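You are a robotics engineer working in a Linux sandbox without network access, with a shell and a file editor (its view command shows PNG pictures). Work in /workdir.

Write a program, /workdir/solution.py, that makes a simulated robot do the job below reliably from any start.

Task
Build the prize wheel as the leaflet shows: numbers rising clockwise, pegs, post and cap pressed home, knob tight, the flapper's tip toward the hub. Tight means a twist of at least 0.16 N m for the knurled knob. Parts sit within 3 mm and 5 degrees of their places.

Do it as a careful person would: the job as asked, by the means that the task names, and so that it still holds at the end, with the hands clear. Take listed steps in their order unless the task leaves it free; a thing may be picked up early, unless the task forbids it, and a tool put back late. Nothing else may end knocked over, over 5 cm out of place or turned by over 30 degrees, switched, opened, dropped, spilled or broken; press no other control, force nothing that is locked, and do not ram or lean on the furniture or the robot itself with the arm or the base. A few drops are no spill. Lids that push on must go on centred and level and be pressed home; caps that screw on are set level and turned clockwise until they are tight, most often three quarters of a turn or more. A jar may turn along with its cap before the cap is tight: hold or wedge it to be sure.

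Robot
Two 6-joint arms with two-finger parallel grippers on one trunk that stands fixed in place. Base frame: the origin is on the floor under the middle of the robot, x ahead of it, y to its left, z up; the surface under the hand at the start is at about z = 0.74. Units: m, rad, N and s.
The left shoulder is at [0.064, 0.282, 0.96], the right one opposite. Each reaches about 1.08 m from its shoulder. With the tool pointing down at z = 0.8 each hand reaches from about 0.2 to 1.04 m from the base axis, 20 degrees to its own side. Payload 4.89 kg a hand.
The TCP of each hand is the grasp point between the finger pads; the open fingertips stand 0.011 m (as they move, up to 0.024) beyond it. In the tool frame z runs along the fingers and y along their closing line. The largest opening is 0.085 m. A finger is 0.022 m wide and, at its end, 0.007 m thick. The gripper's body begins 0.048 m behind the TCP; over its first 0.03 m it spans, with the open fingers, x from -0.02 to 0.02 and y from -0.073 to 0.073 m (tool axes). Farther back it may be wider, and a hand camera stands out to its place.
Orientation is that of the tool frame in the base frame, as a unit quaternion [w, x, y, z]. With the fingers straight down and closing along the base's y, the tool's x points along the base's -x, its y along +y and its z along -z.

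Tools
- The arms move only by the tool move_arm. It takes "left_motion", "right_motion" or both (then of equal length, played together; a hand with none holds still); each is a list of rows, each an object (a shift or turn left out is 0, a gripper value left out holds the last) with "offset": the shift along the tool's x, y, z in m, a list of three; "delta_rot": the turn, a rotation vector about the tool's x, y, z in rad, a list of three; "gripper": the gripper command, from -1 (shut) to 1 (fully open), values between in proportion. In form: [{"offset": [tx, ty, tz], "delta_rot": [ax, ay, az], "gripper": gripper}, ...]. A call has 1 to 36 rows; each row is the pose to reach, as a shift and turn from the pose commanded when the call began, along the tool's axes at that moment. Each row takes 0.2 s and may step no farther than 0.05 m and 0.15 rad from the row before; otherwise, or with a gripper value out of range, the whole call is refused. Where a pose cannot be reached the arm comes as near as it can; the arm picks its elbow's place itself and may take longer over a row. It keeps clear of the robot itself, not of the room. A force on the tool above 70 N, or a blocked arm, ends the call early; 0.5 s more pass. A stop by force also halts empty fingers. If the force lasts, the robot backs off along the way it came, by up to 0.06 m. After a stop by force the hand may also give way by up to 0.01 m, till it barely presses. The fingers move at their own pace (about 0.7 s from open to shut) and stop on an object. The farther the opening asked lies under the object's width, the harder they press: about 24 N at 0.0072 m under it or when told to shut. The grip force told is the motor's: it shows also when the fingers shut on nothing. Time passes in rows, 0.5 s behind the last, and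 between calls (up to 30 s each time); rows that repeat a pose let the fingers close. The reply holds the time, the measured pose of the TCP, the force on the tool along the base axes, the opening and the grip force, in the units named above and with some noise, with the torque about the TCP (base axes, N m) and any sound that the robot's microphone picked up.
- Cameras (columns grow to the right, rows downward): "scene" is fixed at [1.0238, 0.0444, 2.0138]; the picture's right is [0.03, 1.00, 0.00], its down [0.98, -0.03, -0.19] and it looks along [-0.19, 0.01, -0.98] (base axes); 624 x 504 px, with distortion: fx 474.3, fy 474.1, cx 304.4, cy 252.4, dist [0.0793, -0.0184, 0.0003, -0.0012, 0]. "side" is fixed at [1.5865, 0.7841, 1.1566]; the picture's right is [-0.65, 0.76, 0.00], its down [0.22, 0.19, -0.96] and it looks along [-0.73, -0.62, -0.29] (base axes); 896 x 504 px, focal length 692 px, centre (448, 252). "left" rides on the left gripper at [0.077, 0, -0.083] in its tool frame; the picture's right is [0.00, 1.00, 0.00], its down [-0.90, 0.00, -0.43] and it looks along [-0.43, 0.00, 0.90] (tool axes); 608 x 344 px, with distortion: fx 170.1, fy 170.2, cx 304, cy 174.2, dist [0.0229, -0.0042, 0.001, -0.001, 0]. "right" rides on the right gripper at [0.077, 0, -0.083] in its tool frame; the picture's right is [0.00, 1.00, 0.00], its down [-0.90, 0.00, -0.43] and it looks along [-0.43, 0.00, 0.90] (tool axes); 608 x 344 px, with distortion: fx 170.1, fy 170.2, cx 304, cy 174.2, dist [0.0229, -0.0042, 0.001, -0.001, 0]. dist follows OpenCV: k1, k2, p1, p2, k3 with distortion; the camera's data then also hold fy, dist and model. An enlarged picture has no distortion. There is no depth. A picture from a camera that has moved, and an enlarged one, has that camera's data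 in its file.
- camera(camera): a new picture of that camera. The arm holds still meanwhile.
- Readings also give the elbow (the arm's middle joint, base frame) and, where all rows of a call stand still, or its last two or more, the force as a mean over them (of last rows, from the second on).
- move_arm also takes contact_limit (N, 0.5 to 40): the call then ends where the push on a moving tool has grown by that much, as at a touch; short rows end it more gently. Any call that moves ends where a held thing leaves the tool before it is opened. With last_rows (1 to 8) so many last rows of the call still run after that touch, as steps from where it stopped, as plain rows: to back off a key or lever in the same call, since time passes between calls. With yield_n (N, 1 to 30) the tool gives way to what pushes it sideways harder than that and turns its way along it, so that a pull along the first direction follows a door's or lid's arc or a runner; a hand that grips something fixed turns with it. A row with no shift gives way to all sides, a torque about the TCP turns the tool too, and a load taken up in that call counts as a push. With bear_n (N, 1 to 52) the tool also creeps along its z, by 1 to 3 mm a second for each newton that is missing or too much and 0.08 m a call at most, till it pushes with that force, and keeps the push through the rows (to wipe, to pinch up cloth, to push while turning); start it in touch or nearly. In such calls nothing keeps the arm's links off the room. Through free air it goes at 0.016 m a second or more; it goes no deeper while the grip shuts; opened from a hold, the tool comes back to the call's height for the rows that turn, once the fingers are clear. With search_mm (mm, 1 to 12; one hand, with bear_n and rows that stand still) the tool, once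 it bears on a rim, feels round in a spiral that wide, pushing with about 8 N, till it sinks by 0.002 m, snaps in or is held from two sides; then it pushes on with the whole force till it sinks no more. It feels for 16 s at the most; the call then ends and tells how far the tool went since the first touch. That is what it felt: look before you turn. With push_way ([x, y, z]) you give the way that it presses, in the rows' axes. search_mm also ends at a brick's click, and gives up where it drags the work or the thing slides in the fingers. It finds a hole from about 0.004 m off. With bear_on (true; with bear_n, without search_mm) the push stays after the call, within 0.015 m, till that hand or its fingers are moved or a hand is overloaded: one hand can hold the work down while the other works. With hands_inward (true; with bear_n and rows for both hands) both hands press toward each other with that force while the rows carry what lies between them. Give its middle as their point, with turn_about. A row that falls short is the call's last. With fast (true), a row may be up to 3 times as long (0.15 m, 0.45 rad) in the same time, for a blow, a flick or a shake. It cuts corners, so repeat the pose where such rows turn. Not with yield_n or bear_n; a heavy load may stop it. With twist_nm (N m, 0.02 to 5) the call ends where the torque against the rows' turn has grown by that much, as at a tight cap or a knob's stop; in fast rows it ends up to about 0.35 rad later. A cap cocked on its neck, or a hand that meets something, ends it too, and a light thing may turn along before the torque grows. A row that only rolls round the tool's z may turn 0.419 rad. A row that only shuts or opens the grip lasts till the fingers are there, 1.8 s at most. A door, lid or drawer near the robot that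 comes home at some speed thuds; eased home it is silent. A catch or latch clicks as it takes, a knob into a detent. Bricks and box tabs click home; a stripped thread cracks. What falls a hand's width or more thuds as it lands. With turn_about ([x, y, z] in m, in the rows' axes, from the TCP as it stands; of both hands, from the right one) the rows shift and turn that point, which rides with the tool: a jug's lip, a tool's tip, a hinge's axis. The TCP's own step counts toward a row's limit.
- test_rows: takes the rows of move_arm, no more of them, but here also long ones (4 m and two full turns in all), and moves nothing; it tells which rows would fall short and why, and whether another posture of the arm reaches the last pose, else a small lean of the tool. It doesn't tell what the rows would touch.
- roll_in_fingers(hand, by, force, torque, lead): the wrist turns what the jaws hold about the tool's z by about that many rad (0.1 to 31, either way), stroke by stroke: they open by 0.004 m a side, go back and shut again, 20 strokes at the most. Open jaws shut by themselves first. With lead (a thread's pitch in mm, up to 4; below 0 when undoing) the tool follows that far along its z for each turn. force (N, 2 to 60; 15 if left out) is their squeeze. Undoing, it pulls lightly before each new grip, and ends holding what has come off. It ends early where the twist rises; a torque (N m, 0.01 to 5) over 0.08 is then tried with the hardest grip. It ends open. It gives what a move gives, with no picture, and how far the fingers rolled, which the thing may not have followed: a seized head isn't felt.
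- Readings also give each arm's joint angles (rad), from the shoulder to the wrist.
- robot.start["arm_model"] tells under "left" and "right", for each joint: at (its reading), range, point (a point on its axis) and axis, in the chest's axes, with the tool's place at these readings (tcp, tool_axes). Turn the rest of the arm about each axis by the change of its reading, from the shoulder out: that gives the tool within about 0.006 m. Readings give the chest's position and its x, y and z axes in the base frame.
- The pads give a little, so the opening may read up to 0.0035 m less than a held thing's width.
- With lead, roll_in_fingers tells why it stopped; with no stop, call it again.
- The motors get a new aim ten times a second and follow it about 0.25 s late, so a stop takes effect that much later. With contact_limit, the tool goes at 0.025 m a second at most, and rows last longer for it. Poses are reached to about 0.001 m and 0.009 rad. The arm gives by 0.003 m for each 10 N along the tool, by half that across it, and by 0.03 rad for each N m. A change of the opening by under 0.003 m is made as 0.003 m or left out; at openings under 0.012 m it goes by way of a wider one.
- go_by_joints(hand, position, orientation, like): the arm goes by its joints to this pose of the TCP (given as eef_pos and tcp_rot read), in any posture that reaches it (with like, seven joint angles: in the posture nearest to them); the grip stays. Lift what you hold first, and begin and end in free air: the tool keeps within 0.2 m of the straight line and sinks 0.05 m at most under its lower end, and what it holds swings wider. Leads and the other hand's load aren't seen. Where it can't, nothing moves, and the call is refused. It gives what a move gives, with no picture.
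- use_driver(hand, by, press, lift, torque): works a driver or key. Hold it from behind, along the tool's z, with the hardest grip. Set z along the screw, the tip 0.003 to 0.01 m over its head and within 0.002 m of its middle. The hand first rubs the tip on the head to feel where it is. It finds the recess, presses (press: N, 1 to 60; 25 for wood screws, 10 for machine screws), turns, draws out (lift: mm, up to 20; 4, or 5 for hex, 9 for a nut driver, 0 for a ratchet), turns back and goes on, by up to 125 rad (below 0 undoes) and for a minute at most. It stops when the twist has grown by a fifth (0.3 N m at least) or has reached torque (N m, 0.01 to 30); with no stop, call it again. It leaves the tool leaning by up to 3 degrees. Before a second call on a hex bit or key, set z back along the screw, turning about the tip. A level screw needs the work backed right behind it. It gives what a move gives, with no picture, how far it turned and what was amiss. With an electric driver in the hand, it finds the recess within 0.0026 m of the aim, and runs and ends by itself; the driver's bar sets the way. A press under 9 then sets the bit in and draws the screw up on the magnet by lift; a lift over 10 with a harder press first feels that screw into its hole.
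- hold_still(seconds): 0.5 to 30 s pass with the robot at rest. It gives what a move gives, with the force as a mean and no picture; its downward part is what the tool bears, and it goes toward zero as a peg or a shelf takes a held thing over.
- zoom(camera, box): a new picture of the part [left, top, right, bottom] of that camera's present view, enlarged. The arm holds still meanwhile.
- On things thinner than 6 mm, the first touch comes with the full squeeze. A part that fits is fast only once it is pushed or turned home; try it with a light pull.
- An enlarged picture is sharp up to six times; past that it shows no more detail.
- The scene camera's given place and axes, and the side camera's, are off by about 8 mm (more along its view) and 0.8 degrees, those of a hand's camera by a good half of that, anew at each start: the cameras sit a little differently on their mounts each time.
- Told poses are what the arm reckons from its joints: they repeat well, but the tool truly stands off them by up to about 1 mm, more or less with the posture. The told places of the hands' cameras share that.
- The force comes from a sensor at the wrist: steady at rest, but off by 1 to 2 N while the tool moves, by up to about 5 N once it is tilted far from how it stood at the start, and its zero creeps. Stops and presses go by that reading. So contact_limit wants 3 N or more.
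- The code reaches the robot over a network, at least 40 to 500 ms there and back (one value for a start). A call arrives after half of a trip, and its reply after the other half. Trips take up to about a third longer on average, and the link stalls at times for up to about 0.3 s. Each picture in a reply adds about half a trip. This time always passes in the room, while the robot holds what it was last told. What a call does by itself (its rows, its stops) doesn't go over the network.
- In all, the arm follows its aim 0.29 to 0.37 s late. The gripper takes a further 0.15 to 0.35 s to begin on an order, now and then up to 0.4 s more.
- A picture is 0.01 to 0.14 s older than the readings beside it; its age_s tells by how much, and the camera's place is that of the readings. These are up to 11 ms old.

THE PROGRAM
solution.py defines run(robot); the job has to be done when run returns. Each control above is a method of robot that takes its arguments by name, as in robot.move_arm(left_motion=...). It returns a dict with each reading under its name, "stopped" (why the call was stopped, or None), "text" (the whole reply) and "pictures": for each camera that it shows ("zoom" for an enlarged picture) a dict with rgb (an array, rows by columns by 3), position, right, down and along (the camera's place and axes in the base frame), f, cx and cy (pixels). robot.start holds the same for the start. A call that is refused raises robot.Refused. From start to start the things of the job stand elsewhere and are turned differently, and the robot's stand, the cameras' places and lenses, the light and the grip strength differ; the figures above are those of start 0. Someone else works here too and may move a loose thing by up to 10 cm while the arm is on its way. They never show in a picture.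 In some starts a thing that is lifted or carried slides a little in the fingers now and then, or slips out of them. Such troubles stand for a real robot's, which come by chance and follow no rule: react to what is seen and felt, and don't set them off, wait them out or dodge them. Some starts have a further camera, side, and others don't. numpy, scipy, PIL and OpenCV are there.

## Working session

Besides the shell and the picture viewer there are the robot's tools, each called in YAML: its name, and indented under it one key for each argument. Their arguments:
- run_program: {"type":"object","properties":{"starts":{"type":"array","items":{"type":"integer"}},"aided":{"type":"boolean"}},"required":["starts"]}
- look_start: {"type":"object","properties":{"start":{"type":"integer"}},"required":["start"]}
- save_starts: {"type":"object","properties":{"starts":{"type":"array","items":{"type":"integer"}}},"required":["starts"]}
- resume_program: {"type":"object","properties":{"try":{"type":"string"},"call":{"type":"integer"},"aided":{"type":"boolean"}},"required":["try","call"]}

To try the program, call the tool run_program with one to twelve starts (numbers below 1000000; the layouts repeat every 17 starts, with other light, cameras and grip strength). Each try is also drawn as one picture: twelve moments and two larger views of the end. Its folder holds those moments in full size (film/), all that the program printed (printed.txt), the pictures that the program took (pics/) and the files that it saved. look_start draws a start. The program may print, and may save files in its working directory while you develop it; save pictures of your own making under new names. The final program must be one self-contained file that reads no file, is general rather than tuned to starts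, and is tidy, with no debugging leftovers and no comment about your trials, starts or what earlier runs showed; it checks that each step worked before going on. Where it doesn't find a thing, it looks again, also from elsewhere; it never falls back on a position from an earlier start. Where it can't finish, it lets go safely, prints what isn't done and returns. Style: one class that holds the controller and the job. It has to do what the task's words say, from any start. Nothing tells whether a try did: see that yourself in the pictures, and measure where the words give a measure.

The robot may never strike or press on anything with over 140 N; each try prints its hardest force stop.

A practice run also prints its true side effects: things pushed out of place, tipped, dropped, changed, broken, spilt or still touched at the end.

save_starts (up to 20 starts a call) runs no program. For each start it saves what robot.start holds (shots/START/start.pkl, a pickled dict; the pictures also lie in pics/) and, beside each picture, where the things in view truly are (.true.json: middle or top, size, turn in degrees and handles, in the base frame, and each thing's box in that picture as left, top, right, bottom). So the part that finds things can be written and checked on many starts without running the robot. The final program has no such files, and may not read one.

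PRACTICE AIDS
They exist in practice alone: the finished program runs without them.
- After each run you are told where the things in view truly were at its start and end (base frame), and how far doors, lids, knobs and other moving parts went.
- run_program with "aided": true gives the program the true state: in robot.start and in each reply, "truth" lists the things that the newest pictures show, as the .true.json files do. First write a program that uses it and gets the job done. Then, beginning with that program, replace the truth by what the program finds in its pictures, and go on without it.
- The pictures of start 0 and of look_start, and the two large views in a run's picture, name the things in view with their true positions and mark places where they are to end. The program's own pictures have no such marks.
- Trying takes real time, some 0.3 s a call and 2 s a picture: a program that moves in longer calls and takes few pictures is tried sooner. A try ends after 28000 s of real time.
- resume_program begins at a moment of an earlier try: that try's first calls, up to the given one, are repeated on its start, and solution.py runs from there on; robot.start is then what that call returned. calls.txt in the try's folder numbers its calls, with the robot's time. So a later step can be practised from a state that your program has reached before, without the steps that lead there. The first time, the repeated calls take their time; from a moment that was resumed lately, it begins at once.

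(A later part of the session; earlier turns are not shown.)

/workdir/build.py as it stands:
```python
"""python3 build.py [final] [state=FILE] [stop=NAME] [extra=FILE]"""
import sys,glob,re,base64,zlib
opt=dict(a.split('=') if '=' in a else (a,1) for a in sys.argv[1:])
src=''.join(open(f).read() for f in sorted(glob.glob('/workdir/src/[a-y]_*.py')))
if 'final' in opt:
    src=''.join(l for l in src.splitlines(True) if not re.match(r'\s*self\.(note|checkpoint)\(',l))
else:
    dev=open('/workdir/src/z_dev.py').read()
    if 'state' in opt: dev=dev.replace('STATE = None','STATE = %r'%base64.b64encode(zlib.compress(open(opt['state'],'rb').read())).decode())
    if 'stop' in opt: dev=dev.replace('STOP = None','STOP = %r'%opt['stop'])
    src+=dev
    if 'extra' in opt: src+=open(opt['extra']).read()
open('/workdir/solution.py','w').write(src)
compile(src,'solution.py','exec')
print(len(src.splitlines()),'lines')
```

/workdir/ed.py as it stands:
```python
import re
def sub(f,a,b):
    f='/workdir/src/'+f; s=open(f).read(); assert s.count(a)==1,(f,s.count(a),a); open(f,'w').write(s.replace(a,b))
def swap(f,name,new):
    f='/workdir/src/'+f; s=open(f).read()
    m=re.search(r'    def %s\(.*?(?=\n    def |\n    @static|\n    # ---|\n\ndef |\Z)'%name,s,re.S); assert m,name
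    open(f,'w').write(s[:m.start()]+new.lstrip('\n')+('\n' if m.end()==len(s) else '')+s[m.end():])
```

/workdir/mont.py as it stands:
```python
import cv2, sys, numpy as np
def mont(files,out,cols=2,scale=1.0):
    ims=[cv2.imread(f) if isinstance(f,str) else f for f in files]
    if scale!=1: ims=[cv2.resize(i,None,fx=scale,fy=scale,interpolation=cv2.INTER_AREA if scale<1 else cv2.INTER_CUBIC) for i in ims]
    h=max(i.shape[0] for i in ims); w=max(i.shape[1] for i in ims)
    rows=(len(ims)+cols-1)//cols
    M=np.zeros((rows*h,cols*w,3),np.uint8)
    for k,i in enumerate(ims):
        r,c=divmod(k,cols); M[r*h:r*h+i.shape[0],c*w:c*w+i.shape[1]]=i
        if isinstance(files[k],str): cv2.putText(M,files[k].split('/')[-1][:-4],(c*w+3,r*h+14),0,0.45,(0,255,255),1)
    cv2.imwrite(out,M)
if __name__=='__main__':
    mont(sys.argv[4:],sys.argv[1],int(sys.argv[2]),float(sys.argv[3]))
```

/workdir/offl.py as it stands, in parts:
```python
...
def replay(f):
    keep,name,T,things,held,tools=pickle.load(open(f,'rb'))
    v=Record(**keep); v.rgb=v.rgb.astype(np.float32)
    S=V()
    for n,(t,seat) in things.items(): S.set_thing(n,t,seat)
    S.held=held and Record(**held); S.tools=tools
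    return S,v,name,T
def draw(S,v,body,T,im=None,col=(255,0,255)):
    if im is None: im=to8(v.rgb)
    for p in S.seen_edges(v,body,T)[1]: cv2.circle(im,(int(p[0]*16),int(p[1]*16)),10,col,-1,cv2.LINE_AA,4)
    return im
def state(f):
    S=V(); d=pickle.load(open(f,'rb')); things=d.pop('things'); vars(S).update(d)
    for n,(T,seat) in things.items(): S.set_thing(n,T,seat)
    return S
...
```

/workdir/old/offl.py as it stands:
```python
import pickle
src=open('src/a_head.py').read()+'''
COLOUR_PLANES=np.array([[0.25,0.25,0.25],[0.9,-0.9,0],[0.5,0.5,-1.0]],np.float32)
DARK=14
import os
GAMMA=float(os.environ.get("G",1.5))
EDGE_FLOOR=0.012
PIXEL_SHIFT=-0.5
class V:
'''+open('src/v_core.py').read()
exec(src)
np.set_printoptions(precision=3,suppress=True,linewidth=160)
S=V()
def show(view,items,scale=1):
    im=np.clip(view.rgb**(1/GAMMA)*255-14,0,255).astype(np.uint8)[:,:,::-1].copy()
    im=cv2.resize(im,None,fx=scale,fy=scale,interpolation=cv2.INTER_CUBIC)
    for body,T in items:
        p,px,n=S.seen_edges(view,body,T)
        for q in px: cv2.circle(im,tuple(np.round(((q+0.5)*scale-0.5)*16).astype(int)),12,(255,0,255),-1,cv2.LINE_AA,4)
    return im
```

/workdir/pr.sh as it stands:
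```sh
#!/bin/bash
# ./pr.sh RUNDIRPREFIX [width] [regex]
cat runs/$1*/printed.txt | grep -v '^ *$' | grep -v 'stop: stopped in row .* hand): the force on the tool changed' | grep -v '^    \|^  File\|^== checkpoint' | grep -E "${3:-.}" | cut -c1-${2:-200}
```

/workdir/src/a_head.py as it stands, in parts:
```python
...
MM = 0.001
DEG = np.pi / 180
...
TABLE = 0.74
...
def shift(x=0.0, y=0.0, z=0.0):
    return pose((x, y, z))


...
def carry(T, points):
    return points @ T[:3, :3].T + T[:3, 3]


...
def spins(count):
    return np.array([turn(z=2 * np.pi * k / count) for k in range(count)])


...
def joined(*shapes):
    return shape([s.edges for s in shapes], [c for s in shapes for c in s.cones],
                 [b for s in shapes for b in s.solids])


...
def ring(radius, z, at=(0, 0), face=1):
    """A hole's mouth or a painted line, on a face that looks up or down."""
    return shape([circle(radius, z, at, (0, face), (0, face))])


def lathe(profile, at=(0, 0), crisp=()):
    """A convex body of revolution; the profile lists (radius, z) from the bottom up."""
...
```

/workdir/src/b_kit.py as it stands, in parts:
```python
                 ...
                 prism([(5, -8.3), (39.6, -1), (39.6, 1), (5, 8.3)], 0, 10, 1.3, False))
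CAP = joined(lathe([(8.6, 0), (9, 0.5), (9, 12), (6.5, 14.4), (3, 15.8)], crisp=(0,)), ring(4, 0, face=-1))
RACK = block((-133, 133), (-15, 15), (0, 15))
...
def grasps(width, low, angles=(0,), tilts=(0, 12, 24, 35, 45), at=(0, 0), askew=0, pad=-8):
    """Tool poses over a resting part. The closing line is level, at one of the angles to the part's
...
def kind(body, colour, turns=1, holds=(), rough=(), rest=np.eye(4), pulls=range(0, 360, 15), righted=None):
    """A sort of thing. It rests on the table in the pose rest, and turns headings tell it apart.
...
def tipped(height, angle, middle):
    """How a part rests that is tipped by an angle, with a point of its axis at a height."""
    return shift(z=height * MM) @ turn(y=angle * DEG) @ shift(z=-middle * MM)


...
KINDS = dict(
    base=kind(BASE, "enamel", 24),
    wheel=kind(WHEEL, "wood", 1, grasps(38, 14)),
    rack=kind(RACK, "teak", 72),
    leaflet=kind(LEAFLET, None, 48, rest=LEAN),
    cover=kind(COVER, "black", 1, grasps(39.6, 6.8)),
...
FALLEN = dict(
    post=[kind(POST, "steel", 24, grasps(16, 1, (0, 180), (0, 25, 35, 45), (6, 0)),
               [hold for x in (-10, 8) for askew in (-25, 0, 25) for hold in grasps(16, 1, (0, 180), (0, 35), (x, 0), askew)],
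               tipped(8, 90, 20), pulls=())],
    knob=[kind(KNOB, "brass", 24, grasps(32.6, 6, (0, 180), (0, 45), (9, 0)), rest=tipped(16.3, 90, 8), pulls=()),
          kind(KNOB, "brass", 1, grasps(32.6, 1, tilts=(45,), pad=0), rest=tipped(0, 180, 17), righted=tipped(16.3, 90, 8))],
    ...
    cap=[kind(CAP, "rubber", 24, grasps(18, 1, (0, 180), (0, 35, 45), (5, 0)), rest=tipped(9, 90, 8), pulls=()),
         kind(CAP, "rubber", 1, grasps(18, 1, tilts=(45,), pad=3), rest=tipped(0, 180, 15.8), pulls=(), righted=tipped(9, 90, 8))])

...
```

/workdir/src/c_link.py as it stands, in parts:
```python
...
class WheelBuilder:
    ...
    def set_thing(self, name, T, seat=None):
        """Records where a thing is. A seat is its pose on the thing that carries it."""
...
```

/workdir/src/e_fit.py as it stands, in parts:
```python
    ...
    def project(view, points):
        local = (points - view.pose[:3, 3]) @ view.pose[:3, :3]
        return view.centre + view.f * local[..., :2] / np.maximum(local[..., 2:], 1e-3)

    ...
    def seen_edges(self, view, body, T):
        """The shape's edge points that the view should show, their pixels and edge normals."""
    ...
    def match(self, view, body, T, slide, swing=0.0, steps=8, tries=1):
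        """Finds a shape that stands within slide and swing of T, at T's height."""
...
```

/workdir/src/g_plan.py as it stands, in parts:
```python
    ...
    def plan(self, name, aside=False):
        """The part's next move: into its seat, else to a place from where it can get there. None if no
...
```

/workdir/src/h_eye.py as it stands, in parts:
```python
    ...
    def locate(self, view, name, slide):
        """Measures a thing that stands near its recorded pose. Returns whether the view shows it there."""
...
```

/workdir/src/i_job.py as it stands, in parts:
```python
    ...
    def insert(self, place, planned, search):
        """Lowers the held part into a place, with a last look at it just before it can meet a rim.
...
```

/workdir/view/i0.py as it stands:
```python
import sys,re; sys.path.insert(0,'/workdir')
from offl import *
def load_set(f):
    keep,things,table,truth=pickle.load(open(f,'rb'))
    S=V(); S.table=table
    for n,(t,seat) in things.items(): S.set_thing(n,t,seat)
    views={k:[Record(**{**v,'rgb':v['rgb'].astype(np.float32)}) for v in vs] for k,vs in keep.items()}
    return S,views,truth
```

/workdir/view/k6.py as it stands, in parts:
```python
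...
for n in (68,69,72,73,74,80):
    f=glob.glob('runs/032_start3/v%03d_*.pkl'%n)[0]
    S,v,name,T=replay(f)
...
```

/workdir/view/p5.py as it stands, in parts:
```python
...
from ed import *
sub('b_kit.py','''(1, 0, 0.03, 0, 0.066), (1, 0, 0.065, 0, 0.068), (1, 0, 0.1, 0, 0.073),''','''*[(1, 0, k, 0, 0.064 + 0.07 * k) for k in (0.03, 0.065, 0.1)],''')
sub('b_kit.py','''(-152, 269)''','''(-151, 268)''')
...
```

View /workdir/view/m.png

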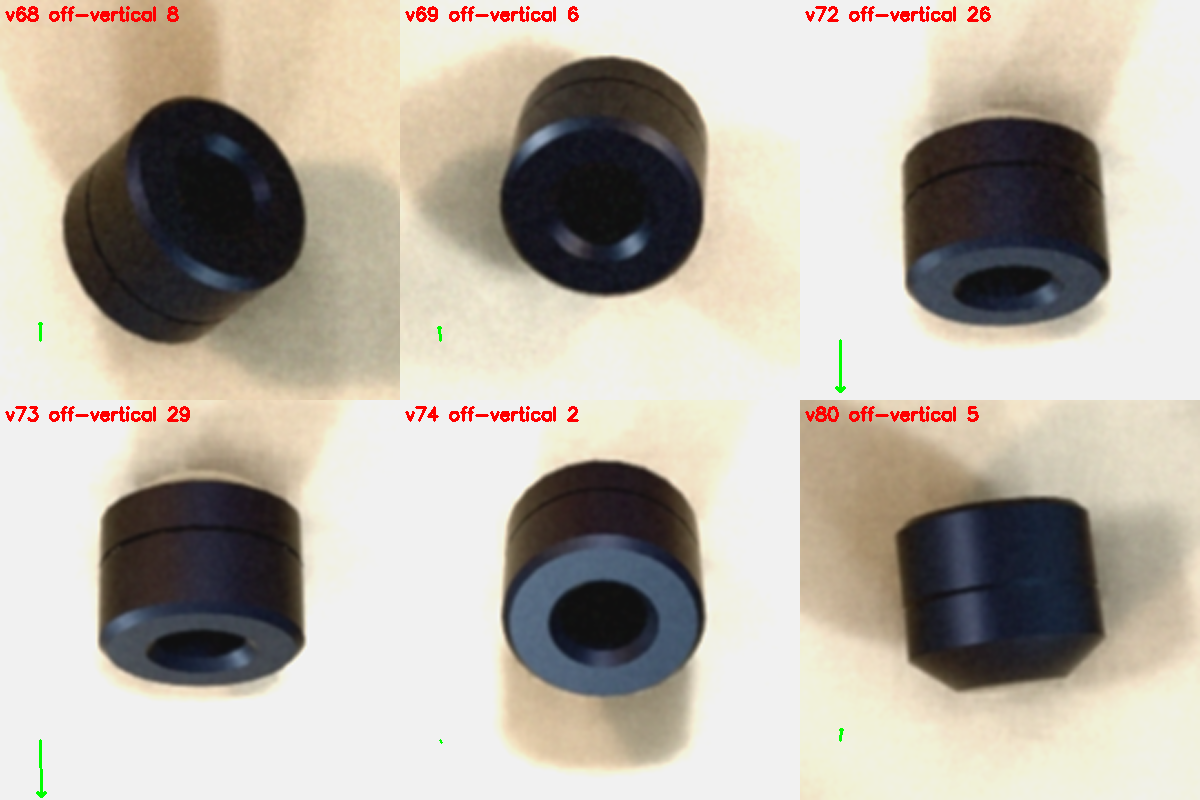

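```bash
cd /workdir && cat > view/k7.py <<'E'
from i0 import *
import offl
fs=[glob.glob('runs/032_start3/v%03d_*.pkl'%n)[0] for n in (68,69,72,73,74,80,77)]+glob.glob('runs/032_start0/v068_*.pkl')+sorted(glob.glob('runs/02[789]*/v*locate_cap.pkl'))[:5]
def setup(prof,crisp,mouth,ang):
    body=lathe(prof,crisp=crisp)
    if mouth: body=joined(body,ring(mouth,0,face=-1))
    KINDS['cap']=kind(body,'rubber',1)
    def rest(a,m):
        T=tipped(0,a,m); low=carry(T,np.vstack([s.corners for s in body.solids]))[:,2].min(); return shift(z=-low)@T
    FALLEN['cap']=[kind(body,'rubber',24,rest=rest(90,8)),kind(body,'rubber',24,rest=rest(ang,8)),kind(body,'rubber',1,rest=rest(180,8))]
    return rest(ang,8)
for prof,crisp,mouth,ang in [([(8.3,0),(9,0.7),(9,12.4),(4.8,15.8)],(),0,141),([(8.3,0),(9,0.7),(9,12.4),(4.8,15.8)],(),4,141),([(8.3,0),(9,0.7),(9,12.4),(4.8,15.8)],(0,),4,141),
    ([(8.3,0),(9,0.7),(9,12),(4.5,16)],(),4,139),([(8.3,0),(9,0.7),(9,12),(4.5,16)],(),0,139),([(8.3,0),(9,0.7),(9,12),(5,15.5)],(),0,139)]:
    R=setup(prof,crisp,mouth,ang); out=[]
    for f in fs:
        S,v,name,T=replay(f)
        S.doubt=1; S.due=lambda:[name]
        S.locate(v,name,14*MM)
        _,_,sup,B,_=S.notes[-1]
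        out.append('%3.0f/%4.0f %.2f'%(np.arccos(np.clip(B[2,2],-1,1))/DEG,np.arctan2(B[1,2],B[0,2])/DEG*(abs(B[2,2])<0.99),sup))
    print(prof[2:],crisp,mouth,ang,'h %.1f'%(carry(R,np.array([0,0,8*MM]))[2]/MM)); print('   ',' | '.join(out))
E
python3 view/k7.py
```

```text
[(9, 12.4), (4.8, 15.8)] () 0 141 h 9.1
    141/ -89 1.00 | 141/ -89 1.00 | 141/-173 0.92 | 141/-174 0.87 | 141/-174 1.00 |  90/ -72 0.73 |   0/   0 0.96 |  90/ -85 0.85 |  90/-163 0.98 |   0/   0 0.89 |   0/   0 0.93 |   0/   0 0.98 |   0/   0 0.88
[(9, 12.4), (4.8, 15.8)] () 4 141 h 9.1
    141/ -87 0.82 | 141/ -88 0.80 |  90/   3 0.75 | 141/-178 0.69 | 141/  13 0.67 |  90/ 109 0.67 |   0/   0 0.96 |  90/ -85 0.85 |  90/ 132 0.85 |   0/   0 0.89 |   0/   0 0.93 |   0/   0 0.98 |   0/   0 0.88
[(9, 12.4), (4.8, 15.8)] (0,) 4 141 h 9.1
    141/ -87 0.74 | 141/ -90 0.82 |  90/   4 0.72 |  90/   7 0.61 | 141/-174 0.71 |  90/ 109 0.56 | 180/   0 0.75 |  90/ -85 0.85 | 141/  43 0.87 |   0/   0 0.89 |   0/   0 0.93 |   0/   0 0.98 | 141/  96 0.69
[(9, 12), (4.5, 16)] () 4 139 h 9.0
    139/ -87 0.81 | 139/ -90 0.84 | 139/-176 0.77 | 139/-175 0.76 | 139/-174 0.74 |  90/ 109 0.65 |   0/   0 0.96 |  90/ -86 0.75 |  90/ 131 0.85 |   0/   0 0.89 |   0/   0 0.96 |   0/   0 1.00 |   0/   0 0.89
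[(9, 12), (4.5, 16)] () 0 139 h 9.0
    139/ -89 1.00 | 139/ -89 1.00 | 139/-177 0.89 | 139/-173 0.86 | 139/-176 1.00 |  90/ -71 0.77 |   0/   0 0.96 |  90/ -86 0.75 |  90/-137 1.00 |   0/   0 0.89 |   0/   0 0.96 |   0/   0 1.00 |   0/   0 0.89
[(9, 12), (5, 15.5)] () 0 139 h 8.9
    139/ -89 1.00 | 139/ -89 1.00 | 139/-176 0.96 | 139/-173 0.94 | 139/-176 1.00 |  90/ -72 0.76 |   0/   0 0.96 |  90/ -86 0.87 |  90/-162 0.98 |   0/   0 0.89 |   0/   0 0.96 |   0/   0 1.00 |   0/   0 0.89
```

```bash
cd /workdir && cat > view/k8.py <<'E'
exec(open('view/k7.py').read().split('for prof,crisp')[0])
R=setup([(8.3,0),(9,0.7),(9,12),(5,15.5)],(),0,139)
fs=sorted(glob.glob('runs/02[0789]*/v*locate_cap.pkl'))
ims=[]
for f in fs:
    S,v,name,T=replay(f)
    S.doubt=1; S.due=lambda:[name]
    S.locate(v,name,14*MM)
    _,_,sup,B,_=S.notes[-1]
    U,su=S.match(v,KINDS['cap'].body,T,5*MM)
    print(f,'%.0f %.2f N%d'%(np.arccos(np.clip(B[2,2],-1,1))/DEG,sup,len(S.seen_edges(v,KINDS['cap'].body,B)[0])),'upright %.2f N%d'%(su,len(S.seen_edges(v,KINDS['cap'].body,U)[0])))
    if B[2,2]<0.9:
        c=S.project(v,carry(T,np.array([0,0,8*MM]))).astype(int)
        im=draw(S,v,KINDS['cap'].body,B,to8(np.minimum(v.rgb*3,1)))[max(c[1]-90,0):c[1]+90,max(c[0]-90,0):c[0]+90]
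        ims.append(cv2.resize(im,(400,400),interpolation=cv2.INTER_CUBIC))
cv2.imwrite('view/m.png',np.hstack(ims[:4]))
E
python3 view/k8.py
```

```text
runs/020_start21/v078_locate_cap.pkl 0 0.98 N54 upright 0.98 N54
runs/020_start22/v083_locate_cap.pkl 0 0.96 N54 upright 0.96 N54
runs/020_start23/v100_locate_cap.pkl 0 1.00 N54 upright 1.00 N54
runs/027_start25/v031_locate_cap.pkl 90 0.98 N24 upright 1.00 N18
runs/027_start25/v158_locate_cap.pkl 0 0.89 N54 upright 0.91 N54
runs/027_start27/v168_locate_cap.pkl 0 0.96 N54 upright 0.96 N54
runs/027_start28/v178_locate_cap.pkl 0 1.00 N54 upright 1.00 N54
runs/028_start29/v049_locate_cap.pkl 0 0.89 N54 upright 0.89 N54
runs/028_start29/v171_locate_cap.pkl 0 0.94 N54 upright 0.94 N54
runs/028_start30/v168_locate_cap.pkl 0 0.98 N54 upright 0.98 N54
runs/028_start45/v198_locate_cap.pkl 0 0.98 N54 upright 0.98 N54
runs/029_start31/v170_locate_cap.pkl 0 0.96 N54 upright 0.96 N54
runs/029_start32/v161_locate_cap.pkl 0 0.94 N54 upright 0.94 N54
runs/029_start33/v069_locate_cap.pkl 0 0.00 N0 upright 0.00 N0
runs/029_start33/v171_locate_cap.pkl 0 0.81 N54 upright 0.81 N54
```

View /workdir/view/m.png

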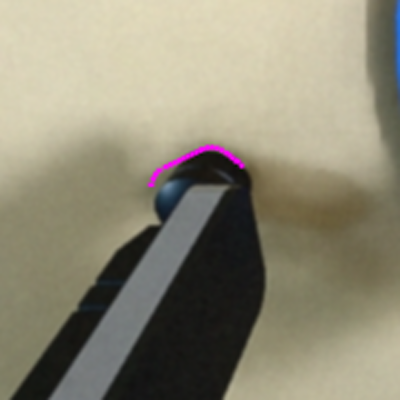

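```bash
cd /workdir && cat > /tmp/e3.py <<'E'
import sys; sys.path.insert(0,'/workdir')
from ed import *
sub('b_kit.py','''CAP = joined(lathe([(8.6, 0), (9, 0.5), (9, 12), (6.5, 14.4), (3, 15.8)], crisp=(0,)), ring(4, 0, face=-1))''','''CAP = lathe([(8.3, 0), (9, 0.7), (9, 12), (4.9, 15.7)])''')
sub('b_kit.py','''         kind(CAP, "rubber", 1, grasps(18, 1, tilts=(45,), pad=3), rest=tipped(0, 180, 15.8), pulls=(), righted=tipped(9, 90, 8))])''',
'''         kind(CAP, "rubber", 24, grasps(18, 1, (0, 180), (25, 35), (-1, 0), pad=0), rest=tipped(9, 139, 8), pulls=(), righted=tipped(9, 90, 8)),
         kind(CAP, "rubber", 1, grasps(18, 1, tilts=(45,), pad=3), rest=tipped(0, 180, 15.7), pulls=(), righted=tipped(9, 90, 8))])''')
E
python3 /tmp/e3.py; cat > view/k9.py <<'E'
from i0 import *
f=sorted(glob.glob('runs/032_start3/state*.pkl'))
S=state([x for x in f if int(x[-8:-4])<=377][-1])
for sort in FALLEN['cap']:
  for spot in ((0.63,-0.46),(0.58,-0.15),(0.85,0.3)):
    for spin in spins(4):
        S.set_thing('cap',shift(*spot,TABLE)@spin@sort.rest)
        m=S.plan('cap')
        print('%.0f'%(np.arccos(sort.rest[2,2])/DEG),spot,m and (m.hand,round(m.hold.tilt/DEG),round(m.cost,1),hasattr(m,'place')))
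        if sort.turns==1: break
E
python3 view/k9.py; (time python3 t_plan.py > view/plan_new.txt) 2>&1 | grep real; diff <(cut -c1-150 view/plan_after.txt) <(cut -c1-150 view/plan_new.txt) | head -20
```

```text
90 (0.63, -0.46) ('right', 45, np.float64(0.5), False)
90 (0.63, -0.46) ('right', 45, np.float64(0.9), False)
90 (0.63, -0.46) ('right', 45, np.float64(1.2), False)
90 (0.63, -0.46) ('right', 45, np.float64(0.9), False)
90 (0.58, -0.15) ('right', 45, np.float64(0.5), False)
90 (0.58, -0.15) ('left', 35, np.float64(0.6), False)
90 (0.58, -0.15) ('right', 0, np.float64(3.1), True)
90 (0.58, -0.15) ('right', 35, np.float64(0.8), False)
90 (0.85, 0.3) None
90 (0.85, 0.3) None
90 (0.85, 0.3) ('left', 0, np.float64(3.5), True)
90 (0.85, 0.3) None
139 (0.63, -0.46) ('right', 35, np.float64(2.8), True)
139 (0.63, -0.46) ('right', -25, np.float64(2.7), True)
139 (0.63, -0.46) ('right', -25, np.float64(2.9), True)
139 (0.63, -0.46) ('right', 25, np.float64(2.8), True)
139 (0.58, -0.15) ('left', 25, np.float64(2.7), True)
139 (0.58, -0.15) ('left', -25, np.float64(2.8), True)
139 (0.58, -0.15) None
139 (0.58, -0.15) ('left', -25, np.float64(2.8), True)
139 (0.85, 0.3) None
139 (0.85, 0.3) None
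139 (0.85, 0.3) None
139 (0.85, 0.3) None
180 (0.63, -0.46) ('right', 45, np.float64(3.1), True)
180 (0.58, -0.15) ('right', 45, np.float64(3.0), True)
180 (0.85, 0.3) ('left', 45, np.float64(3.2), True)
real	1m22.836s
1,5c1,5
< 0 6s EARLY peg2:L+0/2.5>(0.64,0.27) EARLY peg3:R+0/2.5>(0.56,0.17) peg5:R+0/2.8>(0.54,0.26) peg1:L+0/3.8>(0.62,0.46)
< 1 8s peg1:R+0/2.6>(0.59,0.23) peg4:L+0/2.7>(0.40,-0.05) peg5:L+0/2.7>(0.31,-0.10) peg6:R+0/2.8>(0.29,0.12)
< 2 10s EARLY peg4:R+0/2.5>(0.61,-0.55) peg6:R+25/1.9 peg2:L+0/2.6>(0.61,0.30) peg5:R+0/2.7>(0.61,0.15) peg3:L+0/3.8>(0.61,0.15) peg1:R+20/2.7>(0.59,-0.
< 3 5s peg2:L-15~/3.9>(0.57,0.36) peg3:L+15~/4.2>(0.53,0.22)
< 4 8s EARLY peg5:L+35/2.8>(0.61,0.24) peg4:R+0/2.8>(0.55,-0.46) peg3:R+0/3.7>(0.61,0.09) peg2:R+35/3.0>(0.60,-0.58)
---
> 0 5s EARLY peg2:L+0/2.5>(0.64,0.27) EARLY peg3:R+0/2.5>(0.56,0.17) peg5:R+0/2.8>(0.54,0.26) peg1:L+0/3.8>(0.62,0.46)
> 1 7s peg1:R+0/2.6>(0.59,0.23) peg4:L+0/2.7>(0.40,-0.05) peg5:L+0/2.7>(0.31,-0.10) peg6:R+0/2.8>(0.29,0.12)
> 2 9s EARLY peg4:R+0/2.5>(0.61,-0.55) peg6:R+25/1.9 peg2:L+0/2.6>(0.61,0.30) peg5:R+0/2.7>(0.61,0.15) peg3:L+0/3.8>(0.61,0.15) peg1:R+20/2.7>(0.59,-0.5
> 3 4s peg2:L-15~/3.9>(0.57,0.36) peg3:L+15~/4.2>(0.53,0.22)
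> 4 7s EARLY peg5:L+35/2.8>(0.61,0.24) peg4:R+0/2.8>(0.55,-0.46) peg3:R+0/3.7>(0.61,0.09) peg2:R+35/3.0>(0.60,-0.58)
10,14c10,14
< 9 5s EARLY peg3:R-40~/11.5>(0.72,-0.47) seg4:L-35/1.9T-120 seg5:L-24/1.6T-30 peg5:R+35/1.8T-30 peg1:R+0/2.8>(0.56,-0.46) peg4:R+15~/4.8>(0.52,0.23)
< 10 9s peg6:L+25/1.7 peg5:L+0/2.7>(0.63,0.42) peg1:R+0/2.8>(0.67,-0.36) peg2:L-40/3.1>(0.68,0.22) peg4:R+15~/4.8>(0.63,0.19)
< 11 7s EARLY knob:R-38~/5.6>(0.68,-0.64) EARLY flar:LDRAG(-0.03,0.03)/5.4 seg3:LDRAG(-0.09,0.10)/6.1 seg5:L-12/1.6T150 peg3:R+0/2.8>(0.50,-0.59) peg4:R
< 12 5s EARLY peg1:R-15/2.6>(0.55,0.11) EARLY peg6:R+0/2.5>(0.52,0.16) peg4:R+25/2.7T60 peg2:L+0/2.7>(0.66,0.41)
< 13 3s EARLY peg5:R+0/2.5>(0.56,0.09) EARLY peg6:R+0/2.5>(0.54,0.15) peg1:L+35/1.6T60
---
> 9 4s EARLY peg3:R-40~/11.5>(0.72,-0.47) seg4:L-35/1.9T-120 seg5:L-24/1.6T-30 peg5:R+35/1.8T-30 peg1:R+0/2.8>(0.56,-0.46) peg4:R+15~/4.8>(0.52,0.23)
```

```bash
cd /workdir && diff <(sed -E 's/ [0-9]+s / /' view/plan_after.txt) <(sed -E 's/ [0-9]+s / /' view/plan_new.txt) | wc -l; python3 build.py
```

```text
0
1891 lines
```

run_program:
  starts: [94,111,128,36]

```text
start 94: the program ran to its end; ended at 1483 s after 694 calls; force stops 0; side effects: none; picture: runs/033_start94/film.png
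truly, at the start (base frame, m): thrust bearing middle [0.991, -0.019, 0.745], turned -81.0 degrees; wooden wheel middle [0.918, -0.498, 0.752], turned -18.0 degrees; red segment middle [0.826, 0.111, 0.746], turned -89.0 degrees; yellow segment middle [0.668, 0.29, 0.746], turned -16.0 degrees; green segment middle [0.845, 0.319, 0.746], turned 87.0 degrees; white segment middle [1.039, 0.219, 0.746], turned -9.0 degrees; blue segment middle [0.964, 0.07, 0.746], turned -172.0 degrees; orange segment middle [0.933, 0.198, 0.746], turned 106.0 degrees; hub cover middle [0.666, -0.574, 0.748], turned 56.0 degrees; red flapper middle [0.72, 0.162, 0.745], turned -40.0 degrees; brass peg middle [0.738, -0.269, 0.745], turned -112.0 degrees; brass peg middle [0.654, -0.453, 0.745], turned -113.0 degrees; brass peg middle [0.667, -0.371, 0.745], turned 85.0 degrees; brass peg middle [0.593, -0.464, 0.745], turned -94.0 degrees; brass peg middle [1.02, -0.126, 0.745], turned 44.0 degrees; brass peg middle [0.645, -0.238, 0.745], turned 133.0 degrees
truly, at the end (base frame, m): thrust bearing middle [0.84, -0.14, 0.767], turned -110.0 degrees; wooden wheel middle [0.84, -0.141, 0.784], turned -153.0 degrees; red segment middle [0.9, -0.18, 0.79], turned 56.0 degrees; yellow segment middle [0.836, -0.213, 0.79], turned -3.0 degrees; green segment middle [0.776, -0.172, 0.79], turned -63.0 degrees; white segment middle [0.78, -0.101, 0.79], turned -123.0 degrees; blue segment middle [0.844, -0.068, 0.79], turned 177.0 degrees; orange segment middle [0.904, -0.109, 0.79], turned 117.0 degrees; hub cover middle [0.84, -0.14, 0.804], turned 98.0 degrees; red flapper middle [0.84, -0.013, 0.801], turned 90.0 degrees; brass peg middle [0.731, -0.134, 0.792], turned -140.0 degrees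; brass peg middle [0.791, -0.043, 0.792], turned 85.0 degrees; brass peg middle [0.889, -0.238, 0.792], turned -110.0 degrees; brass peg middle [0.9, -0.05, 0.792], turned 97.0 degrees; brass peg middle [0.78, -0.232, 0.792], turned -162.0 degrees; brass peg middle [0.949, -0.147, 0.792], turned -58.0 degrees
ow li
[682] heard snap cap
[682 1462s] touched cap [-0.27  0.33 -0.03 -4.03 -1.95  0.51] [-0.2  0.2 -0.2]
[684 1466s] pressed cap 12 True [-0.07  0.53 -0.43 -6.47 -5.12  0.51] [-3.3  1.9 12.3]
[689 1472s] locate wheel 0.9321 (838.4 -142.1 31.3 h-63.6 t0.0) v190
[690 1472s] inspect cap 0.9815 (839.1 1.0 66.7 h89.8 t0.9) v191 [  0.88  -0.16   0.37   4.48 -14.9    0.  ]
[692 1476s] locate wheel 0.8857 (838.0 -142.0 31.1 h-63.5 t0.0) v192
[693 1476s] inspect flapper 0.95 (838.4 0.7 56.2 h-91.4 t0.0) v193 [ -0.64  -0.61  -0.16   0.     0.   -14.57]
The prize wheel is built.
real 1864 s, 694 calls

start 111: the program ran to its end; ended at 531 s after 372 calls; force stops 0; side effects: none; picture: runs/033_start111/film.png
truly, at the start (base frame, m): thrust bearing middle [0.991, -0.019, 0.745], turned -81.0 degrees; wooden wheel middle [0.918, -0.498, 0.752], turned -18.0 degrees; red segment middle [0.826, 0.111, 0.746], turned -89.0 degrees; yellow segment middle [0.668, 0.29, 0.746], turned -16.0 degrees; green segment middle [0.845, 0.319, 0.746], turned 87.0 degrees; white segment middle [1.039, 0.219, 0.746], turned -9.0 degrees; blue segment middle [0.964, 0.07, 0.746], turned -172.0 degrees; orange segment middle [0.933, 0.198, 0.746], turned 106.0 degrees; hub cover middle [0.666, -0.574, 0.748], turned 56.0 degrees; red flapper middle [0.72, 0.162, 0.745], turned -40.0 degrees; brass peg middle [0.738, -0.269, 0.745], turned -112.0 degrees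; brass peg middle [0.654, -0.453, 0.745], turned -113.0 degrees; brass peg middle [0.667, -0.371, 0.745], turned 85.0 degrees; brass peg middle [0.593, -0.464, 0.745], turned -94.0 degrees; brass peg middle [1.02, -0.126, 0.745], turned 44.0 degrees; brass peg middle [0.645, -0.238, 0.745], turned 133.0 degrees
truly, at the end (base frame, m): thrust bearing middle [0.84, -0.14, 0.767], turned -67.0 degrees; wooden wheel middle [0.918, -0.498, 0.752], turned -18.0 degrees; red segment middle [0.826, 0.111, 0.746], turned -89.0 degrees; yellow segment middle [0.668, 0.29, 0.746], turned -16.0 degrees; green segment middle [0.845, 0.319, 0.746], turned 87.0 degrees; white segment middle [1.039, 0.219, 0.746], turned -9.0 degrees; blue segment middle [0.964, 0.07, 0.746], turned -172.0 degrees; orange segment middle [0.933, 0.198, 0.746], turned 106.0 degrees; hub cover middle [0.666, -0.574, 0.748], turned 56.0 degrees; red flapper middle [0.72, 0.162, 0.745], turned -40.0 degrees; brass peg middle [0.738, -0.269, 0.745], turned -112.0 degrees; brass peg middle [0.654, -0.453, 0.745], turned -113.0 degrees; brass peg middle [0.667, -0.371, 0.745], turned 85.0 degrees; brass peg middle [0.593, -0.464, 0.745], turned -94.0 degrees; brass peg middle [1.033, -0.134, 0.745], turned -60.0 degrees; brass peg middle [0.645, -0.238, 0.745], turned 133.0 degrees
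ek ['peg 6'] left
[342 471s] seek ['peg 6'] right
[352 471s] seek ['peg 6'] [0.84 0.06 0.74]
== checkpoint 363 real 585
[363 500s] plan peg 6 right rough tilt -40 w10 cost 13.5 turn 0 [ 0.73 -0.45]
[366 516s] locate peg 6 0.842 (1010.9 -141.7 4.8 h31.9 t90.0) v025
[368 520s] at grasp [ 0.75 -0.26  2.04  2.21 -0.42  1.9 ] [-0.2  0.  -0.1]
[369 521s] grip 0 0.01 [-1.6 -1.8  8.8]
Setback: the fingers missed the peg 6.
Not done: wheel, segment 1, segment 2, segment 3, segment 4, segment 5, segment 6, peg 1, peg 2, peg 3, peg 4, peg 5, peg 6, cover, knob, post, flapper, cap.
real 601 s, 372 calls

start 128: the program ran to its end; ended at 493 s after 298 calls; force stops 0; side effects: none; picture: runs/033_start128/film.png
truly, at the start (base frame, m): thrust bearing middle [0.991, -0.019, 0.745], turned -81.0 degrees; wooden wheel middle [0.918, -0.498, 0.752], turned -18.0 degrees; red segment middle [0.826, 0.111, 0.746], turned -89.0 degrees; yellow segment middle [0.668, 0.29, 0.746], turned -16.0 degrees; green segment middle [0.845, 0.319, 0.746], turned 87.0 degrees; white segment middle [1.039, 0.219, 0.746], turned -9.0 degrees; blue segment middle [0.964, 0.07, 0.746], turned -172.0 degrees; orange segment middle [0.933, 0.198, 0.746], turned 106.0 degrees; hub cover middle [0.666, -0.574, 0.748], turned 56.0 degrees; red flapper middle [0.72, 0.162, 0.745], turned -40.0 degrees; brass peg middle [0.738, -0.269, 0.745], turned -112.0 degrees; brass peg middle [0.654, -0.453, 0.745], turned -113.0 degrees; brass peg middle [0.667, -0.371, 0.745], turned 85.0 degrees; brass peg middle [0.593, -0.464, 0.745], turned -94.0 degrees; brass peg middle [1.02, -0.126, 0.745], turned 44.0 degrees; brass peg middle [0.645, -0.238, 0.745], turned 133.0 degrees
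truly, at the end (base frame, m): thrust bearing middle [0.84, -0.14, 0.767], turned -75.0 degrees; wooden wheel middle [0.918, -0.498, 0.752], turned -18.0 degrees; red segment middle [0.826, 0.111, 0.746], turned -89.0 degrees; yellow segment middle [0.668, 0.29, 0.746], turned -16.0 degrees; green segment middle [0.845, 0.319, 0.746], turned 87.0 degrees; white segment middle [1.039, 0.219, 0.746], turned -9.0 degrees; blue segment middle [0.964, 0.07, 0.746], turned -172.0 degrees; orange segment middle [0.933, 0.198, 0.746], turned 106.0 degrees; hub cover middle [0.666, -0.574, 0.748], turned 56.0 degrees; red flapper middle [0.72, 0.162, 0.745], turned -40.0 degrees; brass peg middle [0.738, -0.269, 0.745], turned -112.0 degrees; brass peg middle [0.654, -0.453, 0.745], turned -113.0 degrees; brass peg middle [0.667, -0.371, 0.745], turned 85.0 degrees; brass peg middle [0.593, -0.464, 0.745], turned -94.0 degrees; brass peg middle [1.026, -0.131, 0.745], turned -60.0 degrees; brass peg middle [0.645, -0.238, 0.745], turned 133.0 degrees
ght rough tilt -40 w10 cost 13.4 turn 0 [ 0.76 -0.37]
[292 479s] locate peg 4 0.7993 (1009.5 -140.9 4.8 h30.3 t90.0) v034
== checkpoint 292 real 529
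[292 479s] plan peg 4 right rough tilt -40 w10 cost 13.8 turn 0 [ 0.72 -0.49]
[294 482s] locate peg 4 0.9092 (1009.7 -141.2 4.5 h30.1 t90.0) v035
[296 485s] at grasp [ 0.24 -0.37  2.66 -4.02  2.52 -7.01] [-0.6 -0.5 -0.1]
Setback: the fingers met something at the peg 4.
Not done: wheel, segment 1, segment 2, segment 3, segment 4, segment 5, segment 6, peg 1, peg 2, peg 3, peg 4, peg 5, peg 6, cover, knob, post, flapper, cap.
real 540 s, 298 calls

start 36: the program ran to its end; ended at 1418 s after 660 calls; force stops 0; side effects: none; picture: runs/033_start36/film.png
truly, at the start (base frame, m): thrust bearing middle [0.976, 0.154, 0.745], turned -106.0 degrees; wooden wheel middle [0.827, -0.462, 0.752], turned 86.0 degrees; red segment middle [0.794, 0.141, 0.746], turned 80.0 degrees; yellow segment middle [0.762, 0.296, 0.746], turned -156.0 degrees; green segment middle [0.936, 0.294, 0.746], turned -174.0 degrees; white segment middle [0.714, 0.172, 0.746], turned 87.0 degrees; blue segment middle [0.862, 0.425, 0.746], turned 171.0 degrees; orange segment middle [0.591, 0.32, 0.746], turned 54.0 degrees; hub cover middle [0.525, -0.465, 0.748], turned 61.0 degrees; red flapper middle [0.467, 0.148, 0.745], turned 132.0 degrees; brass peg middle [0.691, -0.29, 0.745], turned -151.0 degrees; brass peg middle [0.587, -0.136, 0.745], turned 39.0 degrees; brass peg middle [0.664, -0.222, 0.745], turned -108.0 degrees; brass peg middle [0.676, 0.068, 0.745], turned -167.0 degrees; brass peg middle [0.861, 0.054, 0.745], turned 23.0 degrees; brass peg middle [0.663, -0.056, 0.745], turned 53.0 degrees
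truly, at the end (base frame, m): thrust bearing middle [0.79, -0.14, 0.767], turned -65.0 degrees; wooden wheel middle [0.79, -0.139, 0.784], turned -32.0 degrees; red segment middle [0.852, -0.178, 0.79], turned 58.0 degrees; yellow segment middle [0.788, -0.211, 0.79], turned -1.0 degrees; green segment middle [0.727, -0.173, 0.79], turned -61.0 degrees; white segment middle [0.729, -0.102, 0.79], turned -122.0 degrees; blue segment middle [0.792, -0.068, 0.79], turned 179.0 degrees; orange segment middle [0.853, -0.106, 0.79], turned 118.0 degrees; hub cover middle [0.791, -0.14, 0.804], turned 90.0 degrees; red flapper middle [0.79, -0.013, 0.801], turned 90.0 degrees; brass peg middle [0.733, -0.232, 0.792], turned -98.0 degrees; brass peg middle [0.847, -0.047, 0.792], turned 93.0 degrees; brass peg middle [0.842, -0.235, 0.792], turned -31.0 degrees; brass peg middle [0.681, -0.136, 0.792], turned -90.0 degrees; brass peg middle [0.899, -0.143, 0.792], turned -56.0 degrees; brass peg middle [0.738, -0.044, 0.792], turned 85.0 degrees
he commanded pose now l
[648 1397s] touched cap [ 0.57  0.68  1.53 -1.22  1.58  1.15] [0.3 0.2 0.8]
[650] heard snap cap
[650 1400s] pressed cap 12 True [ 0.87  0.48  0.33  0.86 -4.39  1.15] [ 0.8 -0.1 11.3]
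[654 1405s] locate wheel 0.9863 (790.7 -138.7 30.9 h-61.4 t0.0) v179
[655 1405s] inspect cap 1 (789.9 2.4 66.8 h90.2 t0.3) v180 [-0.32  0.19  0.45  2.24  4.76 -0.  ]
[657 1410s] locate wheel 0.9935 (791.2 -139.2 30.9 h-61.3 t0.0) v181
[658 1410s] inspect flapper 0.9493 (790.1 2.2 56.3 h-90.6 t0.0) v182 [ 0.49 -0.04 -0.07  0.    0.   -9.33]
The prize wheel is built.
real 1736 s, 660 calls
```

```bash
cd /workdir; ./pr.sh 033_start111 200 | grep -v checkpoint | sed -n '14,200p'
```

```text
[47 85s] at grasp [ 0.31 -0.26  0.88 -4.04 -7.04  4.39] [ 0.2  0.3 -0.1]
[48 88s] grip 0.0477 0.048 [0.2 0.2 2.9]
[51 92s] locate base 0.9028 (838.9 -139.8 -0.1 h90.2 t0.0) v002
[53 94s] load bearing 0.9792 (838.8 -140.0 91.6 h-29.6 t0.4) v003 [ 0.1  -0.08  0.24  0.24 -0.59 -7.44]
[54 99s] down bearing -0.2346 [ 0.2 -0.5  1.2] [ 0.22 -0.24 -0.23 -2.58  1.46  3.45]
[57 102s] locate base 0.9189 (838.8 -140.4 -0.3 h90.3 t0.0) v004
[58 102s] inspect bearing 0.9289 (839.0 -140.2 21.5 h90.3 t0.0) v005 [ 0.18 -0.21 -0.23  0.    0.    0.  ]
[58 102s] plan peg 2 right rough tilt -40 w10 cost 5.4 turn 0 [ 0.71 -0.48]
[61 114s] locate peg 2 0.9226 (1006.4 -139.8 4.8 h43.2 t90.0) v006
[63 119s] at grasp [ 0.35  0.09  1.14 -0.69  4.98 -6.41] [ 0.1 -0.3  0.3]
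[64 121s] grip 0 0.01 [-1.9 -2.6  8.7]
Setback: the fingers missed the peg 2.
[68 130s] work base 0.8764 (839.7 -141.7 -0.3 h90.3 t0.0)
[69 130s] locate leaflet 0.9922 (611.5 -119.7 -0.1 h-0.3 t61.0) v007
[79 130s] plan peg 1 right rough tilt -40 w10 cost 13.7 turn 0 [ 0.55 -0.61]
[81 148s] locate peg 1 0.5794 (1010.6 -140.0 4.9 h28.8 t90.0) v008
[83 152s] at grasp [ 0.55  0.27  5.58 -2.95 -5.75  1.16] [ 0.4 -0.4  0. ]
Setback: the fingers met something at the peg 1.
[86 160s] work base 0.8835 (839.7 -141.7 -0.3 h90.3 t0.0)
[87 160s] locate leaflet 0.9998 (613.8 -119.3 -0.2 h-0.0 t61.0) v009
[97 160s] plan peg 1 right rough tilt -40 w10 cost 13.6 turn 0 [ 0.73 -0.45]
[99 179s] locate peg 1 0.8567 (1010.5 -141.7 4.8 h32.1 t90.0) v010
[101 184s] at grasp [ 0.32  0.47  3.18 -2.55 -2.72 -4.87] [0.2 0.4 0.2]
Setback: the fingers met something at the peg 1.
[104 191s] work base 0.8676 (839.6 -141.8 -0.3 h90.3 t0.0)
[105 191s] locate leaflet 0.9894 (614.6 -119.4 -0.2 h0.2 t61.0) v011
[115 191s] plan peg 1 right rough tilt -40 w10 cost 13.7 turn 0 [ 0.71 -0.48]
[117 211s] locate peg 1 0.5408 (1010.6 -139.8 4.9 h28.7 t90.0) v012
Setback: the peg 1 isn't where it was.
[120 218s] work base 0.8768 (839.6 -141.7 -0.3 h90.3 t0.0)
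[121 218s] locate leaflet 0.9869 (614.5 -119.4 -0.3 h0.2 t61.0) v013
[131 218s] plan peg 3 right rough tilt -40 w10 cost 14.1 turn 0 [ 0.53 -0.64]
[133 238s] locate peg 3 0.7286 (1011.3 -141.7 4.7 h32.4 t90.0) v014
[133 238s] plan peg 3 right rough tilt -40 w10 cost 14.1 turn 0 [ 0.74 -0.41]
[135 241s] locate peg 3 0.7901 (1011.7 -141.7 4.6 h32.3 t90.0) v015
[137 245s] at grasp [ 0.59 -0.87  3.67  1.42 -6.83 -1.26] [ 0.5 -0.8 -0.3]
Setback: the fingers met something at the peg 3.
[140 253s] work base 0.8825 (839.7 -141.7 -0.3 h90.3 t0.0)
[141 253s] locate leaflet 0.9996 (616.0 -118.9 -0.3 h0.4 t61.0) v016
[151 253s] plan peg 5 right rough tilt -40 w10 cost 13.4 turn 0 [ 0.59 -0.4 ]
[153 272s] locate peg 5 0.5314 (1010.9 -140.5 4.9 h29.1 t90.0) v017
Setback: the peg 5 isn't where it was.
[156 280s] work base 0.8807 (839.6 -141.8 -0.3 h90.3 t0.0)
[157 280s] locate leaflet 0.9998 (616.0 -118.9 -0.4 h0.4 t61.0) v018
[167 280s] seek ['peg 6'] left
[177 280s] seek ['peg 6'] right
[187 280s] seek ['peg 6'] [0.84 0.06 0.74]
[198 311s] seek ['peg 6'] [ 0.64 -0.14  0.74]
[209 320s] plan peg 6 right rough tilt -40 w10 cost 14.3 turn 0 [ 0.72 -0.49]
[212 336s] locate peg 6 0.5529 (1010.3 -140.3 4.9 h28.9 t90.0) v019
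[214 341s] at grasp [ 0.98 -0.57  3.91  0.6   0.8  -5.53] [0.3 0.1 0. ]
Setback: the fingers met something at the peg 6.
[218 350s] work base 0.8712 (839.7 -141.8 -0.3 h90.3 t0.0)
[219 350s] locate leaflet 0.9895 (618.3 -117.8 -0.5 h0.1 t61.0) v020
[229 350s] seek ['peg 5', 'peg 6'] left
[239 350s] seek ['peg 6'] right
[249 350s] seek ['peg 6'] [0.84 0.06 0.74]
[260 380s] plan peg 6 right rough tilt -40 w10 cost 14.3 turn 0 [ 0.55 -0.61]
[263 396s] locate peg 6 0.8626 (1011.3 -141.7 4.8 h32.2 t90.0) v021
[265 400s] at grasp [ 0.59  0.2   3.07  1.08 -3.09  1.92] [ 0.   0.  -0.2]
Setback: the fingers met something at the peg 6.
[269 410s] work base 0.8863 (839.7 -141.7 -0.3 h90.3 t0.0)
[270 410s] locate leaflet 0.9973 (619.1 -117.9 -0.5 h0.3 t61.0) v022
[280 410s] seek ['peg 5', 'peg 6'] left
[290 410s] seek ['peg 6'] right
[300 410s] seek ['peg 6'] [0.84 0.06 0.74]
[312 441s] plan peg 6 right rough tilt -40 w10 cost 14.3 turn 0 [ 0.71 -0.48]
[316 459s] locate peg 6 0.5556 (1010.9 -140.0 4.9 h29.1 t90.0) v023
[318 463s] at grasp [ 0.23 -0.63  3.11 -1.86 -3.81 -0.9 ] [-0.2  0.2  0. ]
Setback: the fingers met something at the peg 6.
[321 471s] work base 0.8885 (839.6 -141.8 -0.3 h90.3 t0.0)
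[322 471s] locate leaflet 1 (620.4 -115.1 -0.6 h0.2 t61.0) v024
[332 471s] seek ['peg 6'] left
[342 471s] seek ['peg 6'] right
[352 471s] seek ['peg 6'] [0.84 0.06 0.74]
[363 500s] plan peg 6 right rough tilt -40 w10 cost 13.5 turn 0 [ 0.73 -0.45]
[366 516s] locate peg 6 0.842 (1010.9 -141.7 4.8 h31.9 t90.0) v025
[368 520s] at grasp [ 0.75 -0.26  2.04  2.21 -0.42  1.9 ] [-0.2  0.  -0.1]
[369 521s] grip 0 0.01 [-1.6 -1.8  8.8]
Setback: the fingers missed the peg 6.
Not done: wheel, segment 1, segment 2, segment 3, segment 4, segment 5, segment 6, peg 1, peg 2, peg 3, peg 4, peg 5, peg 6, cover, knob, post, flapper, cap.
real 601 s, 372 calls
```

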